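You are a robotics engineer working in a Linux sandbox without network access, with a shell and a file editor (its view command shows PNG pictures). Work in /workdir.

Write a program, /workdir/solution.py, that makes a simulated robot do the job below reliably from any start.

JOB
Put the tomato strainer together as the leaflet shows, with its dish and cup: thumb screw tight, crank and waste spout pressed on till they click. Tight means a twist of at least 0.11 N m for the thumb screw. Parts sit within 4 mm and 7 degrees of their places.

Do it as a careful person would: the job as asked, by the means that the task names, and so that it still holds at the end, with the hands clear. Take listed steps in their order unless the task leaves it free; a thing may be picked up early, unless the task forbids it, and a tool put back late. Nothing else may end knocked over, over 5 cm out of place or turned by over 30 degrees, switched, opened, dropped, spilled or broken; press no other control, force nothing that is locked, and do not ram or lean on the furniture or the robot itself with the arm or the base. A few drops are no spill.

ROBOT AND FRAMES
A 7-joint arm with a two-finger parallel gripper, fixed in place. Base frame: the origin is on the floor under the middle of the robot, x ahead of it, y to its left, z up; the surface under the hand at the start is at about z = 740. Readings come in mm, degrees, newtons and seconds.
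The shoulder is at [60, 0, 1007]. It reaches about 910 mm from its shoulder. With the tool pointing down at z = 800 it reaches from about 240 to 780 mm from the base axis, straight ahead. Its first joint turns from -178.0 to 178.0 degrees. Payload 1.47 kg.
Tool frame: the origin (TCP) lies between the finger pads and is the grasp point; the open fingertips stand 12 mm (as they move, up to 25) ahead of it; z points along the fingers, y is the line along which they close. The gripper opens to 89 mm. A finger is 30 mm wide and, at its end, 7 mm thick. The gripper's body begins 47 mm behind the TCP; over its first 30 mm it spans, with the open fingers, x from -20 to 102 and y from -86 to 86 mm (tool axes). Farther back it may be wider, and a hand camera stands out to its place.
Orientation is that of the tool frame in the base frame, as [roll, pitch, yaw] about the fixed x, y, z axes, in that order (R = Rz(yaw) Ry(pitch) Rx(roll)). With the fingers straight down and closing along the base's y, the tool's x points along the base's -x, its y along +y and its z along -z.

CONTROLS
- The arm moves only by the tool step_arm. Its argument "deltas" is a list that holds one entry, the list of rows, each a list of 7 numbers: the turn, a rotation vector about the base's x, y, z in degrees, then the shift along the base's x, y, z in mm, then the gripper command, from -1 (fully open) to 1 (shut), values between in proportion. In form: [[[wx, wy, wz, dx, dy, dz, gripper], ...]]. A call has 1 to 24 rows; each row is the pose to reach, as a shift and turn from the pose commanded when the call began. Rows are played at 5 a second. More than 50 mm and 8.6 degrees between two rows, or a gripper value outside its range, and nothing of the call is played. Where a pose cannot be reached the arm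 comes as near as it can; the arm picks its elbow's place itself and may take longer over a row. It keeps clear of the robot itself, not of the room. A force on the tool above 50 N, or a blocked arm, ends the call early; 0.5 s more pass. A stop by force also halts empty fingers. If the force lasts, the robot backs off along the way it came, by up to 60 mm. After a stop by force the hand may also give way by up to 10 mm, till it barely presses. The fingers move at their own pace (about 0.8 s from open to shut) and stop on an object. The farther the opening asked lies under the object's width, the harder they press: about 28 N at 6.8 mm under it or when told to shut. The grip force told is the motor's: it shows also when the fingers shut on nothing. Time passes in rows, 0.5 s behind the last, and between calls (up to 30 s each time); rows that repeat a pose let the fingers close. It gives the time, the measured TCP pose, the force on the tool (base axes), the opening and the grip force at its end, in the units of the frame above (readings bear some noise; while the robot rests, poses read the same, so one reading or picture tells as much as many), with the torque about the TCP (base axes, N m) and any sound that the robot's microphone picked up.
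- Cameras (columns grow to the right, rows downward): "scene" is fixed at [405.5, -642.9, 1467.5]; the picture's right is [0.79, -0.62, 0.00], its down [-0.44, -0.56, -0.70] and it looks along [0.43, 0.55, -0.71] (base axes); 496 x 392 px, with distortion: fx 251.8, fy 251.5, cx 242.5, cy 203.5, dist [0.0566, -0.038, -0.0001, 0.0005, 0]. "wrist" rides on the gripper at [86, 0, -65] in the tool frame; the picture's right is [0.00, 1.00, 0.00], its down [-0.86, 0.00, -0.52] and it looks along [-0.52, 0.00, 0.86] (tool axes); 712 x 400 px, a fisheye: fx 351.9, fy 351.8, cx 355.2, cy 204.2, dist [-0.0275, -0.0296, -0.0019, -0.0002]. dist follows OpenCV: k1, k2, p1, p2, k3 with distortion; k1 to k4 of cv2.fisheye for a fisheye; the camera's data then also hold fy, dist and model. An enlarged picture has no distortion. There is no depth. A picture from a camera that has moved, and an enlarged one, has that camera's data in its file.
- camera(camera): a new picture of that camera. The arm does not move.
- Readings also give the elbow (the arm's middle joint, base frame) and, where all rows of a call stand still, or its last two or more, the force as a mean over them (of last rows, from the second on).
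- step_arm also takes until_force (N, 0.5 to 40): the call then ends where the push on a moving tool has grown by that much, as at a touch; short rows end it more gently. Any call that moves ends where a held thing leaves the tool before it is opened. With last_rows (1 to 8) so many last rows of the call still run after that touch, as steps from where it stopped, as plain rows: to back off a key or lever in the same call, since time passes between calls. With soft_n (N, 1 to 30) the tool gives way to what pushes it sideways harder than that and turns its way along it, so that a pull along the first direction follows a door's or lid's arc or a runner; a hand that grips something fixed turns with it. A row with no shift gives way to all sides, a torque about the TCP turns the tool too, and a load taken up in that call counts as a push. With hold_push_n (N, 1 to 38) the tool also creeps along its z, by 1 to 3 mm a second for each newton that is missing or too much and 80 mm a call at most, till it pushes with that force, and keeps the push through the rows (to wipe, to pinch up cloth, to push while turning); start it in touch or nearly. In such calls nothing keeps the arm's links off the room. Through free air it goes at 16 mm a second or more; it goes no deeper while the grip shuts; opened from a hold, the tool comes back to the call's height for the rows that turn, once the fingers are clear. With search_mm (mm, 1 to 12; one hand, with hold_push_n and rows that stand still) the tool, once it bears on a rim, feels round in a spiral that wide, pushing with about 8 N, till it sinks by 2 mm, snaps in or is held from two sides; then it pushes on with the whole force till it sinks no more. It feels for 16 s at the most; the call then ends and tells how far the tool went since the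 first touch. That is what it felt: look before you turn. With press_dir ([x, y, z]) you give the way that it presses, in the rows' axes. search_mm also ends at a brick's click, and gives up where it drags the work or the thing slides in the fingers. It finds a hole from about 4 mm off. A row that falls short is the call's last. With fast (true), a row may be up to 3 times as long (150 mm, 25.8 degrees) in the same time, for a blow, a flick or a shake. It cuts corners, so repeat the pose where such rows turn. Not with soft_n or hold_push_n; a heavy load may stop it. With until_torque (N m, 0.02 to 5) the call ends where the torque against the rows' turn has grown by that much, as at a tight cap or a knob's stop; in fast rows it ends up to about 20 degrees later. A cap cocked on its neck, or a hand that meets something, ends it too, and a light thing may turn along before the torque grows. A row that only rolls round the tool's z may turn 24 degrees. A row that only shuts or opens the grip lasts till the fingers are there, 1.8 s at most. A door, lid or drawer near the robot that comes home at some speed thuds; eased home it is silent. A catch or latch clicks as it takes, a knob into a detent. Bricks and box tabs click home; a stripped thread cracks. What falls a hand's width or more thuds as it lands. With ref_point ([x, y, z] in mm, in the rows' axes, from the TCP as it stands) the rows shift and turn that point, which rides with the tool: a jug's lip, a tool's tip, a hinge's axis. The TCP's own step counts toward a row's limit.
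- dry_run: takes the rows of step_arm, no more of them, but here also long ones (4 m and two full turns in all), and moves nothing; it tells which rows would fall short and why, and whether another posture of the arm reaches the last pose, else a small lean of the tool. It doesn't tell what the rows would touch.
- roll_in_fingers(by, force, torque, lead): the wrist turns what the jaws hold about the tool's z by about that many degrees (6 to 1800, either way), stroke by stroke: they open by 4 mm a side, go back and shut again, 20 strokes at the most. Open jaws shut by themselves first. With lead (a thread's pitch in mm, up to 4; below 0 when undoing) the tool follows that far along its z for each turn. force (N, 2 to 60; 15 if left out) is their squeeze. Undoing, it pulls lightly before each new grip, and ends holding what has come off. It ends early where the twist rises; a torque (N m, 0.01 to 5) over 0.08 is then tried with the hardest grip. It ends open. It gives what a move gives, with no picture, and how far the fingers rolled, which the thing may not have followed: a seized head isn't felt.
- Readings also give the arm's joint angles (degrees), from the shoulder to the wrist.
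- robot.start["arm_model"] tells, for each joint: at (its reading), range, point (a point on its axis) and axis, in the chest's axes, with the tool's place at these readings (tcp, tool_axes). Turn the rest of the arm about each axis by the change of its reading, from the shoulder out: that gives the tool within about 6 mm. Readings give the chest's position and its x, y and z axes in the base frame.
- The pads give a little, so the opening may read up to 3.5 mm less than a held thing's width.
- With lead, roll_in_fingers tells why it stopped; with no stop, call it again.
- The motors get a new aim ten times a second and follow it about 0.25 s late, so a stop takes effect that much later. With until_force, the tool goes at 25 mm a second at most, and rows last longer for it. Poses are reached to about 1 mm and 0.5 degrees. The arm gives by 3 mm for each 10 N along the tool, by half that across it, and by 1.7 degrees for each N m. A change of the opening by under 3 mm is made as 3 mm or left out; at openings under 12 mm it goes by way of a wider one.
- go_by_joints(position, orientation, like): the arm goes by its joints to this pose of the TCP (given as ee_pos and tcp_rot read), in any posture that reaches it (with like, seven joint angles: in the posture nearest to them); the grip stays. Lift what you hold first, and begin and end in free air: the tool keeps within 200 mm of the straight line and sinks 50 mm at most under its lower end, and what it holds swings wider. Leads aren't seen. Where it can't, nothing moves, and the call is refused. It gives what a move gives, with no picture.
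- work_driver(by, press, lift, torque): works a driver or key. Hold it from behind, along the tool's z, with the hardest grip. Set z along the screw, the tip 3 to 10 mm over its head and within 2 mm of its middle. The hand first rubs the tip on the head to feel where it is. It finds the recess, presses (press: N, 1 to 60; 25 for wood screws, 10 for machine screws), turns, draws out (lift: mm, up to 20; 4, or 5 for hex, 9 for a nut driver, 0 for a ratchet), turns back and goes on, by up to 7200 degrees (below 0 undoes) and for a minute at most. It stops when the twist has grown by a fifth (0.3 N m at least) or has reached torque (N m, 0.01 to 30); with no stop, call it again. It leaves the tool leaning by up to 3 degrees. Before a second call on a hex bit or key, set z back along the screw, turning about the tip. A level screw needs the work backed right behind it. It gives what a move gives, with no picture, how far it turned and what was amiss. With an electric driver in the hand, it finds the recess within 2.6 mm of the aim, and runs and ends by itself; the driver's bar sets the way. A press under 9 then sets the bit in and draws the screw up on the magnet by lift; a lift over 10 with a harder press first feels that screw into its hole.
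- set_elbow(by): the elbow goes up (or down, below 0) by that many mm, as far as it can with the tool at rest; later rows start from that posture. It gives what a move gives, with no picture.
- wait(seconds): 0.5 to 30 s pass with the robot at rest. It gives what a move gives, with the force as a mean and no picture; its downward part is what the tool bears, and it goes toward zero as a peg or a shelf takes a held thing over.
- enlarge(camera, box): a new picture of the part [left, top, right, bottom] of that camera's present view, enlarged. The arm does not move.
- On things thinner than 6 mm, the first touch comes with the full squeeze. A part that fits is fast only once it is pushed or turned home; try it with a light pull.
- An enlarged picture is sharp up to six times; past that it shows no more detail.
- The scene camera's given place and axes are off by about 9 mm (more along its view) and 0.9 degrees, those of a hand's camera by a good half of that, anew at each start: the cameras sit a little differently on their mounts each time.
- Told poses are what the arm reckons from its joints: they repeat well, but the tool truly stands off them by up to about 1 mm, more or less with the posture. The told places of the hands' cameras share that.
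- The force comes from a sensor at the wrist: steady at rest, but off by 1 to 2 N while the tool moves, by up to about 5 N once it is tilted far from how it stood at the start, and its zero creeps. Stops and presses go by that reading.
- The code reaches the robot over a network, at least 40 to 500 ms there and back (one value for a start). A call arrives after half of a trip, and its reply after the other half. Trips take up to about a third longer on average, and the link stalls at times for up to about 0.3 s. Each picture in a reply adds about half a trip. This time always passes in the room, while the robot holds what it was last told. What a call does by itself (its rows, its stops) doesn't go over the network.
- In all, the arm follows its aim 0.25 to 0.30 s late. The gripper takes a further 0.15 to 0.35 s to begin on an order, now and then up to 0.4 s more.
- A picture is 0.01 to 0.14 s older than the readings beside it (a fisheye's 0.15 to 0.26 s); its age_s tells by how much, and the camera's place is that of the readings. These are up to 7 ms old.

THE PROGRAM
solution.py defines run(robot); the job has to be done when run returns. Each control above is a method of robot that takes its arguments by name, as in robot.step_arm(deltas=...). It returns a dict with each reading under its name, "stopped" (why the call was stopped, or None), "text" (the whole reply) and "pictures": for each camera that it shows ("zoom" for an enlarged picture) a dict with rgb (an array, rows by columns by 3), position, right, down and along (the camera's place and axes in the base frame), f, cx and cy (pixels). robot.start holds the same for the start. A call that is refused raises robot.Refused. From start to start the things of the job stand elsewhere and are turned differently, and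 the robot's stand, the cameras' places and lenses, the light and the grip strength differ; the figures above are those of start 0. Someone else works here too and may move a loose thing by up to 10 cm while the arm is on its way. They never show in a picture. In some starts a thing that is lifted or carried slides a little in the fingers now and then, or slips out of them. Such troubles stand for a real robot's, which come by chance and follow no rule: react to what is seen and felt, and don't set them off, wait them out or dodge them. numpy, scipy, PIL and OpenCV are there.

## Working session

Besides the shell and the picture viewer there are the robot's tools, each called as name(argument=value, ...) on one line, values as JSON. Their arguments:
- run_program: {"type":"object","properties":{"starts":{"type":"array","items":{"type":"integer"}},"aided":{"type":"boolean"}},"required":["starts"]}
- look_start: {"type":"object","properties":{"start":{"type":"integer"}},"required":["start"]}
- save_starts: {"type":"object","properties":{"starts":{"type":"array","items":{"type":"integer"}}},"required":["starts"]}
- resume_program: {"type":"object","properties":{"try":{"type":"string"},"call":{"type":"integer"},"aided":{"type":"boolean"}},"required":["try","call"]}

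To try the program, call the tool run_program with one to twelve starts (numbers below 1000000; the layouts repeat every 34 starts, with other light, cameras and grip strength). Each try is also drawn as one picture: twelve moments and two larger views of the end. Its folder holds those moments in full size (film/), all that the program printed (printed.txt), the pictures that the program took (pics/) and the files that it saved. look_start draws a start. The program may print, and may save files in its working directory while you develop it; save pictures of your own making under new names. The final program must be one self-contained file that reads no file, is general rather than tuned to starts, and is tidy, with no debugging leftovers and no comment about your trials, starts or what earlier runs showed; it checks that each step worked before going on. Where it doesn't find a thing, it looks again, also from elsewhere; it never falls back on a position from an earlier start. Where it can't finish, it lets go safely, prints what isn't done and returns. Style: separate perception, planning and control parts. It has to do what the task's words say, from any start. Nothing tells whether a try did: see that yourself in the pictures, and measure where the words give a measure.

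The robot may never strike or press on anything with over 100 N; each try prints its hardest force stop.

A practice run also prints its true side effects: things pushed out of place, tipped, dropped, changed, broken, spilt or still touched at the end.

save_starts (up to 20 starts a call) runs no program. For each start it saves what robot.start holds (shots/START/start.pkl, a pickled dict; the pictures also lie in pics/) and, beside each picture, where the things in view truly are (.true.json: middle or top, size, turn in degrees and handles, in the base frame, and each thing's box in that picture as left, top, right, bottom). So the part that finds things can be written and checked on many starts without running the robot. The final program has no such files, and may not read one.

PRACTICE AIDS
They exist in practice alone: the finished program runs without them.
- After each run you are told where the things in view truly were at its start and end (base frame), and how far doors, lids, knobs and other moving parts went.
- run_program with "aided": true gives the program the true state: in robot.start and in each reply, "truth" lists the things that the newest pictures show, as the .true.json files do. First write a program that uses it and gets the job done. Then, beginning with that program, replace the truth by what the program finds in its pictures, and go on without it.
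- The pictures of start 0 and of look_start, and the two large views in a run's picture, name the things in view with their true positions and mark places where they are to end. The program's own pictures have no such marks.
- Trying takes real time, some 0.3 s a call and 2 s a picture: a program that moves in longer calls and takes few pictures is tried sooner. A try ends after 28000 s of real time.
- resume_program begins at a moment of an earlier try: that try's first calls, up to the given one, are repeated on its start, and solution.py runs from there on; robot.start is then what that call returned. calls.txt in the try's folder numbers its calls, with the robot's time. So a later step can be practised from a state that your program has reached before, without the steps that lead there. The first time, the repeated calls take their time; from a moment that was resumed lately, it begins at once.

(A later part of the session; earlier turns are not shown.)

```bash
cd /workdir && cat src/00_head.py src/15_parts.py src/17_arm.py src/18_steps.py
```

```text
"""Puts the tomato strainer together as its leaflet shows.

Order of work: dish, cup, auger, screen, thumb screw, bushing, crank, spout,
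hopper, plunger.  Lengths are in mm, angles in degrees, poses are 4x4 matrices
in the robot's base frame.

Parts of this file: geometry, models, perception, planning, control, the job.
"""
from contextlib import contextmanager, suppress
from functools import lru_cache
from itertools import product
from operator import itemgetter

import cv2
import numpy as np
from scipy.ndimage import gaussian_filter1d
from scipy.sparse.csgraph import dijkstra
from scipy.spatial.transform import Rotation


# =============================================================================
# Geometry
# =============================================================================

X, Y, Z = np.eye(3)


def unit(v):
    v = np.asarray(v, float)
    return v / np.maximum(np.linalg.norm(v, axis=-1, keepdims=True), 1e-12)


def norm(v):
    return float(np.linalg.norm(v))


def rot(vector):
    """Rotation matrix of a rotation vector in degrees."""
    return Rotation.from_rotvec(np.array(vector, float), degrees=True).as_matrix()


def rotvec(matrix):
    return Rotation.from_matrix(matrix).as_rotvec(degrees=True)


def roll_pitch_yaw(matrix):
    yaw = heading(matrix[:, 0])
    pitch = float(np.degrees(np.arctan2(-matrix[2, 0], np.hypot(*matrix[:2, 0]))))
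    return [heading((rot(Y * -pitch) @ rot(Z * -yaw) @ matrix)[1:, 1]), pitch, yaw]


def pose(position=(0, 0, 0), axes=None):
    T = np.eye(4)
    T[:3, 3] = position
    if axes is not None:
        T[:3, :3] = axes
    return T


def inverse(T):
    return pose(-T[:3, :3].T @ T[:3, 3], T[:3, :3].T)


def apply(T, points):
    return np.asarray(points, float) @ T[:3, :3].T + T[:3, 3]


def shifted(T, shift):
    return pose(T[:3, 3] + shift, T[:3, :3])


def turned(T, vector, about):
    """T turned by a rotation vector about the given point."""
    R = rot(vector)
    return pose(np.asarray(about) - R @ about, R) @ T


def axes_from(z, x):
    """Axes with the given z, and with x as near as can be to the given one."""
    z = unit(z)
    y = unit(np.cross(z, x))
    return np.column_stack([np.cross(y, z), y, z])


def bearing(degrees):
    """Level unit vector with that heading."""
    return rot(Z * degrees)[:, 0]


def heading(v):
    return float(np.degrees(np.arctan2(v[1], v[0])))


def angle_between(a, b):
    return float(np.degrees(np.arccos(np.clip(unit(a) @ unit(b), -1, 1))))


def shortest_turn(a, b):
    """Rotation vector that takes direction a to direction b."""
    return unit(np.cross(a, b)) * angle_between(a, b)


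def turn_between(A, B):
    """The angle between two poses' axes."""
    return float(np.degrees(np.arccos(np.clip((np.trace(A[:3, :3].T @ B[:3, :3]) - 1) / 2, -1, 1))))


def is_near(A, B, distance, angle):
    return norm((A - B)[:3, 3]) <= distance and turn_between(A, B) <= angle


def wrapped(degrees):
    return (degrees + 180) % 360 - 180


def rod(colour, *outline, **more):
    """Solid lathe from its outer (r, z) points, by rising z."""
    return Lathe(colour, [*outline, (0, outline[-1][1]), (0, outline[0][1])], **more)


# The stand's frame lies on the table under the throat; its x points to the spout.
AXIS_HEIGHT = 104.8
BARREL = pose((0, 0, AXIS_HEIGHT), axes_from(X, -Z))
BOARD_TOP, THROAT_TOP, BOSS_TOP = 12.0, 154.8, 144.8
REAR_X, BOSS_X, MOUTH_X = -40.0, 63.0, 75.0

STAND = Shape(
    Block('wood', (-59.8, -69.9, 0), (257.8, 69.9, BOARD_TOP), corner=2),
    Lathe('pale', [(26.9, -37.5), (26.9, 46), (31.4, 50), (31.4, MOUTH_X), (27.1, MOUTH_X), (25.4, 72.5), (25.4, 50),
                   (21.9, 50), (19.9, 47.6), (19.9, -30), (10.3, -30), (10.3, -38), (11.8, REAR_X), (22.8, REAR_X)], BARREL),
    Lathe('pale', [(24, 114), (24, THROAT_TOP), (20.4, THROAT_TOP), (18.4, 152.5), (18.4, 114)], smooth=(0, 4)),
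    Lathe('pale', [(8, 132), (8, BOSS_TOP), (4.6, BOSS_TOP), (3.1, 143.1), (3.1, 132)], pose((BOSS_X, 0, 0)), smooth=(0, 4)),
    rod('pale', (40, BOARD_TOP), (40, 18.8)),
    Block('pale', (-18, -13, 15), (18, 13, 82), corner=3),
    *(rod('pale', (4.4, BOARD_TOP), (4.4, 13.5), place=pose((x, y, 0)), smooth=(0,))
      for x in (-48, 246) for y in (-58, 58)))

SHAPES = {
    'stand': STAND,
    'leaflet': Shape(*(Block('pale', (x, -1, 0), (x + 105, 1, 282), pose((0, 96.5 * side, 0), rot(X * 20 * side)))
                       for x in (-210, -105, 0, 105) for side in (-1, 1))),
    'rest': Shape(*(Block('wood', (x, -32, 0), (x + 111, 32, 10)) for x in np.arange(5) * 111 - 277.5)),
    'dish': Shape(Block('pale', (-44.9, -53.9, 0), (44.9, 53.9, 42), corner=10.5, wall=3.8)),
    'cup': Shape(Lathe('yellow', [(25, 0), (28, 52), (24.9, 52), (22, 3), (0, 3), (0, 0)], smooth=(3,))),
    'auger': Shape(rod('pale', (3, 0), (4.9, 2), (4.9, 42)),
                   rod('pale', (19, 42), (19, 45.6), (11, 45.6), (11, 147), (4.1, 226.8), smooth=(2, 3)),
                   Coil('pale', [(50.9, 19), (62.8, 19), (74.7, 19), (86.6, 19), (98.5, 19), (110.5, 19),
                                  (121.9, 18.1), (130, 16.4), (138, 16.4), (146, 16.4), (154.1, 15.5),
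                                  (162.1, 14.6), (170.2, 13.6), (178.2, 12.7), (186.3, 11.7), (194.3, 10.8),
                                  (202.3, 9.8), (210.3, 8.9), (218.4, 8)], 2.95)),
    'screen': Shape(Lathe('pale', [(22.9, 0), (24.9, 2), (24.9, 9), (22.8, 9), (22.8, 17), (24.9, 17), (24.9, 29),
                                   (21.6, 29), (13, 96), (13, 108), (11.4, 110), (9, 110), (17.6, 0)])),
    'screw': Shape(rod('pale', (2, 0), (2.8, 1), (2.8, 19.7), smooth=(1,)),
                   rod('black', (4.9, 19.7), (4.9, 24), (12.2, 24), (12.2, 36.5), (10.7, 38))),
    'bushing': Shape(Lathe('blue', [(8.3, 0), (9.8, 1.8), (9.8, 9), (16, 9), (16, 21), (5.4, 21), (5.4, 2), (7, 0)])),
    'crank': Shape(Lathe('pale', [(11, 0), (11, 25), (0, 25), (0, 18), (5.4, 18), (5.4, 1.8), (7.3, 0)], smooth=(3, 4)),
                   Block('pale', (8.5, -7, 18.35), (73.6, 7, 25)),
                   rod('orange', (7.8, 25), (11, 32), (11, 66), (6.9, 72), place=pose((68, 0, 0)), smooth=(1, 2))),
    'spout': Shape(Lathe('orange', [(18, 0), (18, 50), (14.3, 50), (9, 12), (13.4, 12), (13.4, 2.2), (15.1, 0)])),
    'hopper': Shape(Lathe('pale', [(18, 0), (18, 15), (24, 15), (24, 26.6), (58.4, 68.7), (58.4, 88), (53.7, 88),
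                                    (53.7, 69), (20.3, 29), (14.6, 26), (14.6, 0)], smooth=(7, 8, 9)), exact_to=0.75),
    'plunger': Shape(rod('orange', (13.5, 0), (13.5, 29), (19.5, 29), (19.5, 34.2), (11, 40.2), (11, 111.5),
                         (15.9, 119), (15.9, 123.5), (10.8, 128.5), smooth=(1, 4, 5))),
    'block': Shape(Block('wood', (-56, -30, 0), (56, 30, 24)),
                   Lathe('wood', [(3.6, 23), (3.6, 24), (3.5, 24), (3.5, 23)], pose((-37, 0, 0)), smooth=(0, 1, 3)),
                   Lathe('wood', [(14.4, 23), (14.4, 24), (14.3, 24), (14.3, 23)], pose((31, 0, 0)), smooth=(0, 1, 3))),
}


# The colour by which each thing is first picked out, and the middle of that patch.
MARKS = {'stand': ('wood', (115, 0, 12)), 'leaflet': ('pale', (0, 0, 90)), 'rest': ('wood', (0, 0, 10)),
         'block': ('wood', (0, 0, 15)), 'dish': ('pale', (0, 0, 21)), 'cup': ('yellow', (0, 0, 26)),
         'auger': ('pale', (0, 0, 115)), 'screen': ('pale', (0, 0, 45)), 'screw': ('black', (0, 0, 30)),
         'bushing': ('blue', (0, 0, 12)), 'crank': ('orange', (68, 0, 48)), 'spout': ('orange', (0, 0, 25)),
         'hopper': ('pale', (0, 0, 65)), 'plunger': ('orange', (0, 0, 62))}

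TABLE, CRADLE = 740.0, 786.0


def resting(name, tilt, level=TABLE):
    """A thing on a level surface, its z tilted from upright about its x."""
    R = rot(X * tilt)
    return pose(Z * (level - (SHAPES[name].points @ R[2]).min()), R)


# How things may lie on a level surface (tilts from upright); the first way is the handiest.
TILTS = {'dish': (0, 180), 'cup': (0, 86.7, 180), 'auger': (90, 95.8), 'screen': (98.6, 90, 0),
         'screw': (90, 180, 67.4), 'bushing': (90, 180, 0), 'crank': (-90, 90), 'spout': (90, 0, 180),
         'hopper': (0, 59.5, 180), 'plunger': (0, 92.3, 180)}
CRADLED = ('auger', 'screen', 'bushing', 'spout')


def attitudes(name):
    """All ways that a thing may lie, the one in which it is laid out first."""
    cradled = [pose(Z * CRADLE, rot(X * 90))] if name in CRADLED else []
    return cradled + [resting(name, tilt) for tilt in TILTS.get(name, (0,))]


# =============================================================================
# Models: the arm and its hand
# =============================================================================

SHOULDER = np.array([60.0, 0.0, 1007.0])
UPPER_ARM = np.array([52.5, 0.0, 293.0])
FOREARM = np.array([-77.5, 0.0, 342.5])
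WRIST_TO_TCP = np.array([-76.0, 0.0, 247.0])
JOINT_RANGE = np.array([[-175, 175], [-116, 118], [-175, 175], [-3, 181], [-175, 175], [-95, 178], [-175, 175]])
FULL_OPENING = 88.8


def about(axis, radians):
    """A stack of rotations about one axis."""
    return Rotation.from_rotvec(np.multiply.outer(np.atleast_1d(radians), axis)).as_matrix()


def elbow_and_wrist(joints):
    q = np.radians(np.atleast_2d(joints)).T
    upper = about(Z, q[0]) @ about(Y, q[1]) @ about(Z, q[2])
    elbow = SHOULDER + upper @ UPPER_ARM
    return elbow, elbow + upper @ about(Y, q[3]) @ FOREARM


def arm_chain(joints):
    """The tool's pose, and each joint's axis with a point on it."""
    T, axes, points = pose(SHOULDER), [], []
    links = (0 * Z, 0 * Z, UPPER_ARM, FOREARM, 0 * Z, WRIST_TO_TCP, 0 * Z)
    for axis, angle, link in zip((Z, Y, Z, Y, Z, Y, Z), joints, links):
        axes.append(T[:3, :3] @ axis)
        points.append(T[:3, 3])
        T = T @ pose(axes=rot(axis * angle)) @ pose(link)
    return T * (-1, -1, 1, 1), np.array(axes), np.array(points)


def tool_pose(joints):
    return arm_chain(joints)[0]


def followed(joints, tool):
    """The joint angles with which the arm goes on from those to a near tool pose; None where it can't."""
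    for _ in range(8):
        T, axes, points = arm_chain(joints)
        if is_near(T, tool, 1, 0.7):
            return joints
        J = np.hstack([np.radians(np.cross(axes, T[:3, 3] - points)), 3 * axes]).T
        error = np.r_[(tool - T)[:3, 3], 3 * rotvec(tool[:3, :3] @ T[:3, :3].T)]
        joints = np.clip(joints + J.T @ np.linalg.solve(J @ J.T + 0.02 * np.eye(6), error), *JOINT_RANGE.T)
    return None


def postures(tool, margin=4.0):
    """All joint angles that reach a tool pose, one for each step of the last joint."""
    q7 = np.radians(np.arange(-172.0, 173.0, 4.0))
    hand = tool[:3, :3] @ about(Z, -q7 - np.pi)
    span = tool[:3, 3] - hand @ WRIST_TO_TCP - SHOULDER
    a, b = norm(UPPER_ARM), norm(FOREARM)
    cosine = ((span ** 2).sum(1) - a * a - b * b) / (2 * a * b)
    q4 = np.arccos(np.clip(cosine, -1, 1)) + np.arctan2(*UPPER_ARM[::2]) - np.arctan2(*FOREARM[::2])
    in_forearm = about(Y, -q4) @ UPPER_ARM + FOREARM
    in_hand = np.einsum('nji,nj->ni', hand, span)
    ratio = in_forearm[:, 2] / np.hypot(in_hand[:, 0], in_hand[:, 2])
    solvable = (np.abs(cosine) < 0.985) & (np.abs(ratio) < 1)
    found = []
    for side in (1, -1):
        q6 = side * np.arccos(np.clip(ratio, -1, 1)) - np.arctan2(in_hand[:, 0], in_hand[:, 2])
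        between = np.einsum('nij,nj->ni', about(Y, q6), in_hand)
        q5 = np.arctan2(in_forearm[:, 1], in_forearm[:, 0]) - np.arctan2(between[:, 1], between[:, 0])
        upper = hand @ about(Y, -q6) @ about(Z, -q5) @ about(Y, -q4)
        for lean in (1, -1):
            q1 = np.arctan2(lean * upper[:, 1, 2], lean * upper[:, 0, 2])
            q2 = lean * np.arccos(np.clip(upper[:, 2, 2], -1, 1))
            q3 = np.arctan2(lean * upper[:, 2, 1], -lean * upper[:, 2, 0])
            found.append(np.column_stack([q1, q2, q3, q4, q5, q6, q7])[solvable])
    q = np.degrees(np.vstack(found))
    q[:, [0, 2, 4]] = wrapped(q[:, [0, 2, 4]])
    q[:, 5] = wrapped(q[:, 5] - 40) + 40
    return q[np.all((q > JOINT_RANGE[:, 0] + margin) & (q < JOINT_RANGE[:, 1] - margin), axis=1)]


def awkwardness(joints):
    """Small for a posture with the elbow up, the wrist bent but not flipped, and the joints away from their ends."""
    joints = np.atleast_2d(joints)
    elbow, wrist = elbow_and_wrist(joints)
    side = unit(np.cross(Z, wrist - SHOULDER))
    up = unit(np.cross(wrist - SHOULDER, side))
    swivel = np.degrees(np.arctan2(((elbow - SHOULDER) * side).sum(1), ((elbow - SHOULDER) * up).sum(1)))
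    room = np.minimum(joints - JOINT_RANGE[:, 0], JOINT_RANGE[:, 1] - joints)
    return (np.abs(swivel) + np.maximum(25 - room, 0).sum(1) + np.maximum(60 - joints[:, 3], 0)
            + 0.3 * np.abs(joints[:, 2]) + 0.15 * np.abs(joints[:, 4]) + 0.5 * np.maximum(25 - np.abs(joints[:, 5]), 0))


def best_posture(tool):
    """The handiest joint angles for a tool pose, or None where it is out of reach."""
    found = postures(tool)
    if len(found) == 0:
        return None
    cost = awkwardness(found)
    return found[cost.argmin()] if cost.min() < 90 else None


def fingertip(opening):
    """How far the fingertips stand ahead of the TCP."""
    return float(np.sqrt(53.0 ** 2 - (opening / 2 - 10.5) ** 2)) - 28.5


def hand_shape(opening):
    tip, gap = fingertip(opening), opening / 2
    solids = [Block('pale', (-27, -54, -80), (27, 54, -47), corner=15)]
    for side in (pose(), pose(axes=rot(Z * 180))):
        solids += [Block('black', (-15.6, gap - 0.2, tip - 41), (15.6, gap + 6.3, tip), side),
                   Block('black', (-8, gap + 6, tip - 41), (8, gap + 13, tip - 9), side),
                   Block('black', (-14, gap, tip - 56), (14, gap + 20, tip - 38), side),
                   Block('black', (-14, gap, tip - 62), (14, gap + 32, tip - 51), side),
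                   Block('black', (-13, gap, tip - 90), (13, 54 + 0.72 * gap, tip - 59), side)]
    return Shape(*solids)


BACK_OF_HAND = Shape(Block('pale', (-38, -54, -165), (38, 54, -80), corner=25),
                     Block('pale', (-58, -15, -125), (-35, 15, -82)),
                     Block('black', (36, -12, -135), (100, 12, -95)),
                     Block('black', (75, -20, -106), (116, 20, -62)),
                     rod('pale', (45, -290), (45, -165))).skin(16)


@lru_cache(None)
def hand_skin(opening):
    hand = hand_shape(opening)
    return np.vstack([hand.points, hand.skin(8), BACK_OF_HAND])


def tool_axes(facing, lean=0.0, towards=None):
    """Fingers down with the camera's side facing that heading, then swung up towards a heading."""
    towards = facing if towards is None else towards
    return rot(bearing(towards - 90) * lean) @ axes_from(-Z, bearing(facing))


# =============================================================================
# Models: how the parts are held, and where they go
# =============================================================================

class Grip:
    """The tool's pose in a part's frame, with the fingers closed on a point of it.

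    The fingers close along one direction and reach past the point along another (approach);
    pitch swings the hand about the first.  squeeze is the opening asked for when holding, and
    slack how much wider than the part they come.  A makeshift grip serves only to lay the part out anew.
    """
    HALF_PAD = 15.0

    def __init__(self, point, closing, approach, width, reach, pitch, cost, slack, squeeze=0.0, makeshift=False):
        self.approach, self.width, self.squeeze, self.makeshift = approach, width, squeeze, makeshift
        self.opening, self.release = width + slack, width + min(slack, 14)
        self.cost = cost + 0.25 * abs(pitch) + 5 * (20 - slack)
        z = rot(closing * pitch) @ approach
        x = np.cross(closing, z)
        aside = max(self.HALF_PAD - 0.7 * reach, 0) * min(abs(pitch) / 30, 1)
        depth = (reach - (self.HALF_PAD - aside) * abs(x @ approach)) / (z @ approach)
        self.tool = pose(point + z * (depth - fingertip(width)) - x * aside * np.sign(x @ approach), axes_from(z, x))


def grips(point, closing, approach, width, reach, pitches, costs=(0, 0), **more):
    """Grips for some pitches, with the camera on the one side and on the other."""
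    return [Grip(np.array(point, float), side * closing, approach, width, reach, side * pitch, cost, slack, **more)
            for slack in (20, 9) for pitch in pitches for side, cost in zip((1, -1), costs)]


def across(station, width, reach, pitches, costs=(0, 0), **more):
    """Grips across a round part.  A pitch swings the hand to its +z; the first cost is for the camera there."""
    return grips((0, 0, station), Y, -X, width, reach, [-pitch for pitch in pitches], costs, **more)


def from_end(station, end, width, reach, pitches, cost=0, **more):
    """Grips across a round part from its +z or -z end."""
    return grips((0, 0, station), Y, -end * Z, width, reach, pitches, (cost, cost), **more)


GRIPS = {
    'dish': (grips((0, 52, 32), Y, -Z, 3.8, 14, (0, 20, -20, 40, -40))
             + grips((43, 0, 32), X, -Z, 3.8, 14, (0, 20, -20, 40, -40), (5, 5))),
    'cup': (from_end(47, 1, 55, 18, (0, 20, 40, 55)) + across(30, 53, 14, (0, 30, -30, -50), (40, 40))
            + from_end(10, -1, 51, 10, (30, 50), 40)),
    'auger': (across(170, 30, 12, (0, 20, 35), (0, 60)) + across(170, 30, 12, (-25, 50), (50, 70))
              + across(95, 37, 12, (0, 30, -30), makeshift=True) + across(25, 10, 6, (0, -30), (60, 60), makeshift=True)),
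    'screen': (across(62, 38, 10, (0, 20, 35), (0, 60)) + across(80, 34, 10, (0, 45, 60, -30), (50, 70))
               + across(15, 49.5, 10, (0, -30, -50), makeshift=True)),
    'screw': (across(31, 24.5, 10, (45, 30, 22, 15), (70, 0)) + across(31, 24.5, 10, (0, -12, -22, -32, -45, -60), (20, 0))
              + grips((0, 0, 19), Z, -X, 38, 10, (0, 22, -22, 30, -30, 40, -40), makeshift=True)
              + from_end(10, -1, 5.6, 7, (30, 50), makeshift=True)),
    'bushing': (across(27.5, 31, 4.5, (0,), (0, 60), squeeze=28.5)
                + across(15, 31, 9, (60, 45, 30), (30, 30), squeeze=28.5)
                + across(15, 31, 9, (0, -30, -45, -60), squeeze=28.5, makeshift=True)
                + from_end(15, -1, 31, 4.5, (0, 30, 45), squeeze=28.5, makeshift=True)),
    'crank': [grip for side in (1, -1)
              for grip in grips((35, 0, 21.6), side * Z, side * -Y, 6.7, 6.5, (0, 12, -12, 25, -25, 40, -40), (0, 25))
              + grips((68, 0, 48), X, side * -Y, 22, 7, (0, 30, -30), makeshift=True)
              + grips((0, 0, 1), X, side * -Y, 22, 7, (0,), (30, 30), makeshift=True)],
    'spout': across(27, 36, 8, (0,), (0, 30)) + across(30, 36, 12, (25, 45, 60, -25, -45, -60), (10, 30)),
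    'hopper': (grips((56, 0, 80), X, -Z, 5, 10, (0, 20, -20, 35, -35, 50, -50))
               + from_end(8, -1, 36, 6, (0, 30, 50, 65), makeshift=True)),
    'plunger': (from_end(120, 1, 31.5, 12, (0, 20, 35, 50)) + across(120, 31.5, 11, (30, 0, -30), (20, 20))
                + across(70, 22, 8, (0, 30, -30, 50, -50), makeshift=True)),
}


class Seat:
    """A part's place in the stand's frame, and the way there.

    out: the direction from which it comes; legs: (distance from its place, mm a row), the first
    being where it is still free; push: the force (N) at which it is taken to have met something;
    borne: where along its z the seat bears it.
    """

    def __init__(self, home, out, legs, push, borne=15.0, snaps=False):
        self.home, self.out, self.legs, self.push, self.snaps = home, out, legs, push, snaps
        self.lead, self.borne = legs[0][0], Z * borne


def on_axis(x, direction):
    return pose((x, 0, AXIS_HEIGHT), axes_from(direction, -Z))


# In the leaflet's order.
SEATS = {
    'dish': Seat(pose((124, 0, 14)), Z, ((45, 0), (10, 4), (-3, 1.5)), 4),
    'cup': Seat(pose((212, 0, 14)), Z, ((50, 0), (12, 4), (-3, 1.5)), 4),
    'auger': Seat(on_axis(-72, X), X, ((160, 0), (90, 5), (70, 2), (8, 5), (-4, 1.2)), 12, borne=110),
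    'screen': Seat(on_axis(50, X), X, ((118, 0), (32, 5), (15, 1.2), (-5, 1.2)), 12),
    'screw': Seat(pose((BOSS_X, 0, BOSS_TOP - 10)), Z, ((45, 0), (15, 4), (-2, 0.8)), 8),
    'bushing': Seat(on_axis(-31, -X), -X, ((48, 0), (32, 1.5), (12, 3), (-3, 1)), 9),
    'crank': Seat(on_axis(-53, -X), -X, ((27, 0), (13, 1.5), (5, 2), (-4, 1)), 9, snaps=True),
    'spout': Seat(on_axis(149, X), X, ((22, 0), (-4, 1.2)), 12, snaps=True),
    'hopper': Seat(pose((0, 0, THROAT_TOP - 15)), Z, ((45, 0), (20, 4), (-3, 1.2)), 6),
    'plunger': Seat(pose((0, 0, THROAT_TOP - 17)), Z, ((115, 0), (34, 5), (20, 1.5), (7, 3), (-3, 1.2)), 5, borne=40),
}
SCREW_TRAVEL, SCREW_PITCH, SCREW_TWIST = 6.0, 1.0, 0.2
```

```bash
cd /workdir && cat src/30_paths.py src/32_room.py src/33_route.py src/35_plan.py
```

```text
# =============================================================================
# Planning: paths
# =============================================================================

def lean_and_facing(T):
    """A tool pose's swing away from straight down, and its facing, counted so that the last joint can follow."""
    lean = shortest_turn(-Z, T[:3, 2])
    outward = heading(T[:3, 3] - WRIST_TO_TCP[2] * T[:3, 2] - SHOULDER)
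    return lean, outward + wrapped(heading(rot(-lean) @ T[:3, 0]) - outward)


AS_LENGTH = np.array([1, 1, 1, 4, 4, 4])


def coordinates(T):
    """A tool pose's position, lean and facing."""
    lean, facing = lean_and_facing(T)
    return np.r_[T[:3, 3], lean[:2], facing]


def path_through(poses, stride, turn=7.5):
    """Poses along straight lines through the given ones, at most a stride and a turn apart."""
    path = []
    for a, b in zip(poses, poses[1:]):
        (lean_a, facing_a), (lean_b, facing_b) = lean_and_facing(a), lean_and_facing(b)
        if abs(wrapped(facing_b - facing_a)) < 20:
            facing_b = facing_a + wrapped(facing_b - facing_a)
        sweep = np.hypot(norm(lean_b - lean_a), facing_b - facing_a) * 1.1
        count = int(max(norm(b[:3, 3] - a[:3, 3]) / stride, sweep / turn)) + 1
        for t in np.arange(1, count + 1) / count:
            path.append(pose(a[:3, 3] + t * (b[:3, 3] - a[:3, 3]),
                             rot(lean_a + t * (lean_b - lean_a)) @ tool_axes(facing_a + t * (facing_b - facing_a))))
    return path


def evenly(start, end):
    """Joint angles from the one set to the other, in steps that move the tool little."""
    return np.linspace(start, end, int(np.abs((end - start) * (3, 3, 2, 2, 1, 1, 0.7)).max() / 7) + 3)


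def breaks_in(points):
    """Where to cut a bent way, so that no piece strays far from a straight line or sags under its ends."""
    aside = np.linalg.norm(points[:, None] - np.linspace(points[0], points[-1], 20), axis=2).min(1).max()
    if aside < 120 and points[:, 2].min() > points[[0, -1], 2].min() - 25:
        return [len(points) - 1]
    half = len(points) // 2
    return breaks_in(points[:half + 1]) + [half + i for i in breaks_in(points[half:])]


def coarse_first(steps):
    return steps[4::8] + steps[::8] + steps[2::4] + steps[1::2]


def cheapest_chain(costs):
    """The stations from the first to the second by the cheapest links; empty if they aren't linked."""
    before, chain = dijkstra(costs, indices=0, return_predecessors=True)[1], [1]
    while chain[0] > 0:
        chain.insert(0, int(before[chain[0]]))
    return tuple(chain) if chain[0] == 0 else ()


# =============================================================================
# Planning: keeping clear of things
# =============================================================================

OBSTACLES = {**SHAPES,
             'rest': Shape(Block('wood', (-277.5, -32, 0), (277.5, 32, 10)),
                           Block('wood', (-277.5, -26, 0), (277.5, 26, 45))),
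             'block': Shape(SHAPES['block'].solids[0]),
             'leaflet': Shape(*(Block('pale', (-210, -30 * (side < 0), 0), (210, 30 * (side > 0), 282),
                                      pose((0, -96.5 * side, 0), rot(X * -20 * side))) for side in (-1, 1)))}

# What has to be free about the stand: where the crank swings, and where auger and screen come in.
WORK_SPACE = Shape(rod('pale', (88, -158), (88, -65), place=BARREL), rod('pale', (45, MOUTH_X), (45, 400), place=BARREL))


@lru_cache(None)
def part_skin(name):
    return SHAPES[name].skin(9)


class Room:
    """Where things are, and what the hand holds: (name, pose in the tool frame) or None."""
    FAR, MARGIN, FOREARM_RADIUS = 40.0, 25.0, 65.0

    def __init__(self):
        self.places = {}
        self.load = None
        self.table = None

    @contextmanager
    def supposing(self, name, place):
        """The room as it would be with a thing at that place, or without it."""
        places = self.places
        self.places = {other: T for other, T in {**places, name: place}.items() if T is not None}
        try:
            yield
        finally:
            self.places = places

    def centre(self, name):
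        return apply(self.places[name], SHAPES[name].centre)

    def is_over(self, name, point, margin=0.0):
        """Whether the point lies over a thing's outline."""
        if name not in self.places:
            return False
        local, points = apply(inverse(self.places[name]), point)[:2], SHAPES[name].points[:, :2]
        return bool(np.all((local > points.min(0) - margin) & (local < points.max(0) + margin)))

    def may_lie_at(self, point):
        return not self.is_over('leaflet', point) and (self.table is None or self.from_table_edge(point) > -30)

    def from_table_edge(self, point):
        return cv2.pointPolygonTest(self.table, (float(point[0]), float(point[1])), True)

    def from_work_space(self, points):
        return WORK_SPACE.distance(self.places['stand'], points).min()

    def is_in_the_way(self, name):
        return name in self.places and self.from_work_space(apply(self.places[name], part_skin(name))) < 0

    def gap(self, points, ignore=(), nearest=FAR):
        """How near the points come to the table or a thing."""
        if 'table' not in ignore:
            nearest = min(nearest, points[:, 2].min() - TABLE)
        for name, T in self.places.items():
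            shape = OBSTACLES[name]
            if name in ignore:
                continue
            local = apply(inverse(T), points)
            near = np.all((local > shape.points.min(0) - nearest) & (local < shape.points.max(0) + nearest), axis=1)
            if near.any():
                nearest = min(nearest, shape.distance(T, points[near]).min())
        return nearest

    def hand_points(self, tool, opening, loaded=True):
        points = hand_skin(round(opening))
        if self.load and loaded:
            points = np.vstack([points, apply(self.load[1], part_skin(self.load[0]))])
        return apply(tool, points)

    def clearance(self, tool, opening, joints=None, ignore=(), loaded=True):
        """How near the arm, the hand and its load come to anything; minus infinity out of reach."""
        joints = best_posture(tool) if joints is None else joints
        if joints is None:
            return -np.inf
        elbow, wrist = elbow_and_wrist(joints)
        forearm = self.gap(np.linspace(elbow[0], wrist[0], 8), ignore, self.FAR + self.FOREARM_RADIUS)
        return min(self.gap(self.hand_points(tool, opening, loaded), ignore), forearm - self.FOREARM_RADIUS)


class Router:
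    """Finds a clear way of the hand to a goal: the cheapest chain of legs between stations strewn round both ends.

    A leg is (the poses to go through, the joint angles at the last, whether the joints lead).  It is
    a line, a curve such as evenly turning joints would draw, or a swing of the joints themselves.
    """
    STOP_COST, HEADROOM = 150.0, 150.0

    def __init__(self, room, start, joints, goal, opening, chance):
        self.room, self.opening, self.joints = room, opening, joints
        self.stations = [start, goal, *self.strewn(start, goal, chance)]
        self.spots = np.array([coordinates(T) for T in self.stations])
        gaps = np.array([room.clearance(start, opening, joints), room.clearance(goal, opening)])
        self.least = np.minimum(gaps - 1, 0.7 * gaps)
        self.posture = lru_cache(None)(self.posture)

    def height(self, tool):
        return self.room.hand_points(tool, self.opening)[:, 2].min() - TABLE

    def strewn(self, start, goal, chance):
        """Poses over both ends, along the way that the joints would take, and at random in between."""
        steps = [0 * Z] + [60 * bearing(turn) for turn in range(0, 360, 90)]
        for end, lift, step in product((start, goal), (30, 65, 110, 160, 230), steps):
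            yield shifted(end, Z * lift + step)
        for joints, lift in product(np.linspace(self.joints, best_posture(goal), 6)[1:-1], (0, 70, 150)):
            yield shifted(tool_pose(joints), Z * lift)
        a, b = coordinates(start), coordinates(goal)
        for count in range(130):
            position = a[:3] + chance.uniform(-0.1, 1.1) * (b - a)[:3] + chance.normal(0, 100, 3)
            turn = a[3:] + np.clip(chance.uniform(-0.3, 1.3), 0, 1) * (b - a)[3:]
            lean = turn[:2] + chance.normal(0, 22, 2) * (count % 4 == 0)
            T = pose(position, rot((*lean, 0)) @ tool_axes(turn[2]))
            yield shifted(T, Z * (Room.MARGIN + 3 + 300 * chance.uniform() ** (2 if self.room.load else 1) - self.height(T)))

    def hazard(self, tool):
        """The empty hand does well to pass over all loose parts; a load, to stay low and well over the table."""
        if not self.room.load:
            return 1 + 3 * np.clip((self.HEADROOM - self.height(tool)) / 60, 0, 1)
        name, held = self.room.load
        points = apply(tool @ held, SHAPES[name].points)
        fall = max(points[:, 2].min() - TABLE, 0)
        return 1 + fall / 100 + 6 * fall / max(self.room.from_table_edge(points.mean(0)) + 10, 5)

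    def is_clear(self, tool, joints):
        """Whether a pose keeps the margin, which narrows to the ends."""
        far = np.linalg.norm((self.spots[:2] - coordinates(tool)) * AS_LENGTH, axis=1)
        margin = min(Room.MARGIN, *(self.least + 0.12 * np.maximum(far - 25, 0)))
        return joints is not None and tool[2, 2] < 0.5 and self.room.clearance(tool, self.opening, joints) >= margin

    def posture(self, station):
        joints = best_posture(self.stations[station])
        return joints if self.is_clear(self.stations[station], joints) else None

    def tracked(self, joints, poses):
        """The leg through the poses, as a list; None if it isn't clear or the arm can't follow it."""
        steps = []
        for T in path_through([tool_pose(joints), *poses], 20, 6):
            joints = followed(joints, T)
            if joints is None:
                return None
            steps.append((T, joints))
        return [(poses, joints, False)] if all(self.is_clear(*step) for step in coarse_first(steps)) else None

    def line(self, joints, station):
        return self.tracked(joints, [self.stations[station]])

    def curve(self, joints, station):
        poses = [tool_pose(angles) for angles in evenly(joints, self.posture(station))[1:-1:2]]
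        return self.tracked(joints, poses + [self.stations[station]])

    def swing(self, joints, station):
        """Legs that are each as direct as the robot wants them; None if the way isn't clear."""
        steps = [(tool_pose(angles), angles) for angles in evenly(joints, self.posture(station))]
        if not all(self.is_clear(*step) for step in coarse_first(steps[1:-1])):
            return None
        return [([steps[i][0]], steps[i][1], True) for i in breaks_in(np.array([T[:3, 3] for T, _ in steps]))]

    def way(self, manner, strain):
        """A list of legs in that manner, or None.  strain: how much more awkward than need be the arm may arrive."""
        hazards = np.array([self.hazard(T) for T in self.stations])
        lengths = np.linalg.norm((self.spots[:, None] - self.spots) * AS_LENGTH, axis=2)
        costs = lengths * (hazards[:, None] + hazards) / 2 + self.STOP_COST
        limit = awkwardness(best_posture(self.stations[1])) + strain

        @lru_cache(None)
        def legs(chain):
            """The legs along a chain of stations; its first link that fails is struck off."""
            before = legs(chain[:-1]) if len(chain) > 2 else []
            if before is None:
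                return None
            a, b = chain[-2:]
            is_step = min(a, b) < 2 and is_near(self.stations[a], self.stations[b], 240, 30)
            more = (Router.line if is_step else manner)(self, before[-1][1] if before else self.joints, b)
            if more is None or (b == 1 and awkwardness(more[-1][1]) > limit):
                costs[a, b] = np.inf
                return None
            return before + more

        for _ in range(700):
            chain = cheapest_chain(costs)
            blocked = [station for station in chain[1:] if self.posture(station) is None]
            costs[:, blocked] = np.inf
            if not chain or (not blocked and legs(chain)):
                return legs(chain) if chain else None
        return None


# =============================================================================
# Planning: where to look from, how to take a part and how to put it down
# =============================================================================

HOVER = 60.0


def cheapest(candidates, surcharge, least=0.0):
    """The best (cost, item) among (cost, item) pairs, given a surcharge that is slow to reckon and seldom under least."""
    best = np.inf, None
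    for cost, item in sorted(candidates, key=itemgetter(0)):
        if cost + least >= best[0]:
            break
        best = min(best, (cost + surcharge(item), item), key=itemgetter(0))
    return best


def spun(T, direction, count):
    """T turned about its own z in equal steps, from where that direction of it points most nearly down."""
    down = -T[2, :3]
    first = heading(down) - heading(direction) if count > 2 and min(norm(down[:2]), norm(direction[:2])) > 0.2 else 0
    return [T @ pose(axes=rot(Z * (first + step * 360 / count))) for step in range(count)]


def bother(tool, near=None):
    """A first guess at how unhandy a tool pose is; with near, also how far it is from that pose."""
    lean, facing = lean_and_facing(tool)
    cost = 0.15 * norm(lean) + 0.06 * abs(wrapped(facing - heading(tool[:3, 3]))) + (np.inf if norm(lean) > 95 else 0)
    if near is not None:
        cost += 0.6 * turn_between(tool, near) + 0.2 * norm((tool - near)[:2, 3])
    return cost


def comes_from_above(tool):
    return tool[2, 2] < -0.3 and abs(tool[2, 1]) < 0.6


def clears_table(tool, opening):
    return apply(tool, hand_skin(round(opening)))[:, 2].min() > TABLE + 0.8


def ways_to_lay(name, grip, opening):
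    """Costs and poses in which the hand, at that pose in a part's frame, can leave the part on the table."""
    ways = []
    for rank, tilt in enumerate(TILTS[name]):
        T = spun(resting(name, tilt), grip[:3, 2], 4 if SHAPES[name].round and tilt % 180 else 1)[0]
        if comes_from_above(T @ grip) and clears_table(T @ grip, opening):
            ways.append((50 * rank + 0.3 * angle_between((T @ grip)[:3, 2], -Z), T))
    return ways


def above(out):
    """From where a part is lined up with its seat to where it arrives: a level way in is begun from above."""
    return Z * 45 * (1 - abs(out[2]))


class Planner:
    """Chooses tool poses that the arm reaches at ease and that keep the hand clear."""
    REGRIP = 150.0

    def __init__(self, room):
        self.room = room
        self.seat_costs = {}
        self.failed_grasps = []
        self.kept_free = []  # points that the hand has to get at, from the robot's side

    def trouble(self, tools, opening, ignore=(), least=1.0, bend=38.0):
        """What it costs to be at all these tool poses; infinite if one is out of reach or not clear.

        least: the gap that the hand has to keep; bend: how far the elbow has to stay bent.
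        """
        strain, gap = 0.0, np.inf
        for tool in tools:
            joints = best_posture(tool) if clears_table(tool, opening) else None
            if joints is None or joints[3] < bend:
                return np.inf
            strain = max(strain, awkwardness(joints)[0])
            gap = min(gap, self.room.clearance(tool, opening, joints, ('table', *ignore), loaded=False))
            if gap < least:
                return np.inf
        return 0.6 * strain + 2 * max(7 - gap, 0)

    def vantage(self, mount, target, distance, facing=None, lean=31.0):
        """A tool pose whose camera looks at the target from about that far, facing and lean; or None."""
        facing = heading(target) if facing is None else facing
        wanted = tool_axes(facing, lean)
        others = [tool_axes(facing + turn, tip, towards)
                  for turn in (0, 25, -25, 50, -50, 90, -90, 135, -135)
                  for tip in (0, 15, 30, 45, 60, 75) for towards in (None, heading(target))]
        candidates = []
        for R, more in product([wanted] + others, (0, 50, 110)):
            ray = R @ mount[:3, :3] @ rot(X * 8)[:, 2]
            tool = pose(target - (distance + more) * ray - R @ mount[:3, 3], R)
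            candidates.append((0.5 * turn_between(R, wanted) + 0.25 * more, tool))
        return cheapest(candidates, lambda tool: 0.3 * self.trouble([tool], FULL_OPENING, least=Room.MARGIN + 5))[1]

    def seating(self, name, held, home, opening, near=None, **limits):
        """The cost and the tool pose that put a part, held so, at its home."""
        seat, grip = SEATS[name], inverse(held)
        out = self.room.places['stand'][:3, :3] @ seat.out
        tools = [T @ grip for T in spun(home, grip[:3, 2], 2 if name == 'dish' else 24)
                 if name != 'crank' or T[2, 0] < 0.6]  # a crank that points steeply up would stay up
        shifts = (0 * Z, Z * HOVER, out * seat.lead / 2, out * seat.lead + above(out))
        return cheapest([(bother(tool, near), tool) for tool in tools], lambda tool: self.trouble(
            [shifted(tool, shift) for shift in shifts], opening, (name,), **limits))

    def onward(self, name, grip, home):
        """What it costs to seat a part with this grip, with some room for a part that sits a little askew."""
        if grip not in self.seat_costs:
            self.seat_costs[grip] = (np.inf if grip.makeshift else
                                     self.seating(name, inverse(grip.tool), home, grip.release, least=2, bend=44)[0])
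        return self.seat_costs[grip]

    def straightening(self, home):
        """The tool pose with the open fingers on either side of the hanging crank's handle; or None."""
        out = heading(home[:3, 2])
        tools = [pose(apply(home, (68, 0, 58)), rot(bearing(outward - 90) * roll) @ tool_axes(out + turn, tip, out))
                 @ pose(Z * (6 - fingertip(24)))
                 for turn, tip, roll, outward in product((0, 180), (-30, -15, 0, 15), (0, 10, 20), (out - 90,))]
        return cheapest([(bother(tool), tool) for tool in tools],
                        lambda tool: self.trouble([tool, shifted(tool, Z * 45), shifted(tool, Z * 90)], 60, ('crank',), 5))[1]

    def grasp(self, name, place, home, near=None, regrip=True):
        """The cost and the (grip, tool pose) to take a part for its home, or else to lay it out anew."""
        ignore = ('rest',) if self.room.is_over('rest', apply(place, SHAPES[name].centre), 5) else ()

        def surcharge(item):
            grip, tool = item
            if self.seat_costs.get(grip) == np.inf and not regrip:
                return np.inf
            cost = self.trouble([shifted(tool, Z * lift) for lift in (0, HOVER, 15, 35)], grip.opening, ignore, bend=36)
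            cost += 80 * sum(is_near(tool, failed, 15, 18) for failed in self.failed_grasps)
            if cost == np.inf or self.onward(name, grip, home) < np.inf:
                return cost + self.seat_costs.get(grip, 0)
            ways = ways_to_lay(name, grip.tool, grip.opening) if regrip else []
            return cost + self.REGRIP + min((way[0] for way in ways), default=np.inf)

        candidates = [(grip, T @ grip.tool) for grip in GRIPS[name]
                      for T in spun(place, grip.approach, {'dish': 2, 'crank': 1}.get(name, 24))]
        with self.room.supposing(name, place):
            return cheapest([(grip.cost + bother(tool, near) + 90 * abs(tool[2, 1]), (grip, tool))
                             for grip, tool in candidates if comes_from_above(tool)], surcharge)

    def hindrance(self, name, home, loose):
        """The nearest of some loose parts without which a part could be gripped; or None."""
        room = self.room
        for far, other in sorted((norm(room.centre(other) - room.centre(name)), other) for other in loose):
            with room.supposing(other, None):
                if far < 300 and self.grasp(name, room.places[name], home)[1]:
                    return other
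        return None

    def free_spots(self, name, radius, near):
        """Costs and points of the table with room for a part's radius and for the hand; a few, well apart."""
        room, spots, picked = self.room, [], []
        for x, y in product(range(0, 900, 25), range(-800, 900, 25)):
            spot, wanted = np.array([x, y, TABLE + 8]), radius + 60
            if 380 < norm(spot[:2]) < 830 and room.from_table_edge(spot) > radius + 70:
                free = min(room.gap(spot[None], ('table', name), wanted),
                           room.from_work_space([spot + Z * AXIS_HEIGHT]) + 10,
                           *(np.linalg.norm((np.outer((0.7, 0.85, 1), point) - spot)[:, :2], axis=1).min() - 110
                             for point in self.kept_free))
                if free > radius + 18:
                    far = norm(spot[:2])
                    spots.append((0.04 * abs(far - 560) + 0.15 * max(far - 720, 0) + 0.1 * norm(spot - near)
                                  + 0.7 * (wanted - free), spot))
        for cost, spot in sorted(spots, key=itemgetter(0)):
            if len(picked) < 5 and all(norm(spot - other) > 90 for _, other in picked):
                picked.append((cost, spot))
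        return picked

    def laying(self, name, held, near, home, opening):
        """The tool pose that lays a part, held so, on the table where it is handy; or None."""
        grip, shape, candidates = inverse(held), SHAPES[name], []
        for unhandy, way in ways_to_lay(name, grip, opening):
            centre = apply(way, shape.centre)
            radius = np.linalg.norm((apply(way, shape.points) - centre)[:, :2], axis=1).max()
            for (cost, spot), yaw in product(self.free_spots(name, radius, near), range(0, 360, 30)):
                T = shifted(turned(way, Z * yaw, centre), (spot - centre) * (1, 1, 0))
                candidates.append((cost + unhandy + 3 * bother(T @ grip), T))

        def surcharge(T):
            cost = self.trouble([shifted(T @ grip, Z * lift) for lift in (0, HOVER)], opening, (name,))
            return cost if cost == np.inf else cost + min(self.grasp(name, T, home, regrip=False)[0], self.REGRIP)

        T = cheapest(candidates, surcharge, least=25)[1]
        return None if T is None else T @ grip
```

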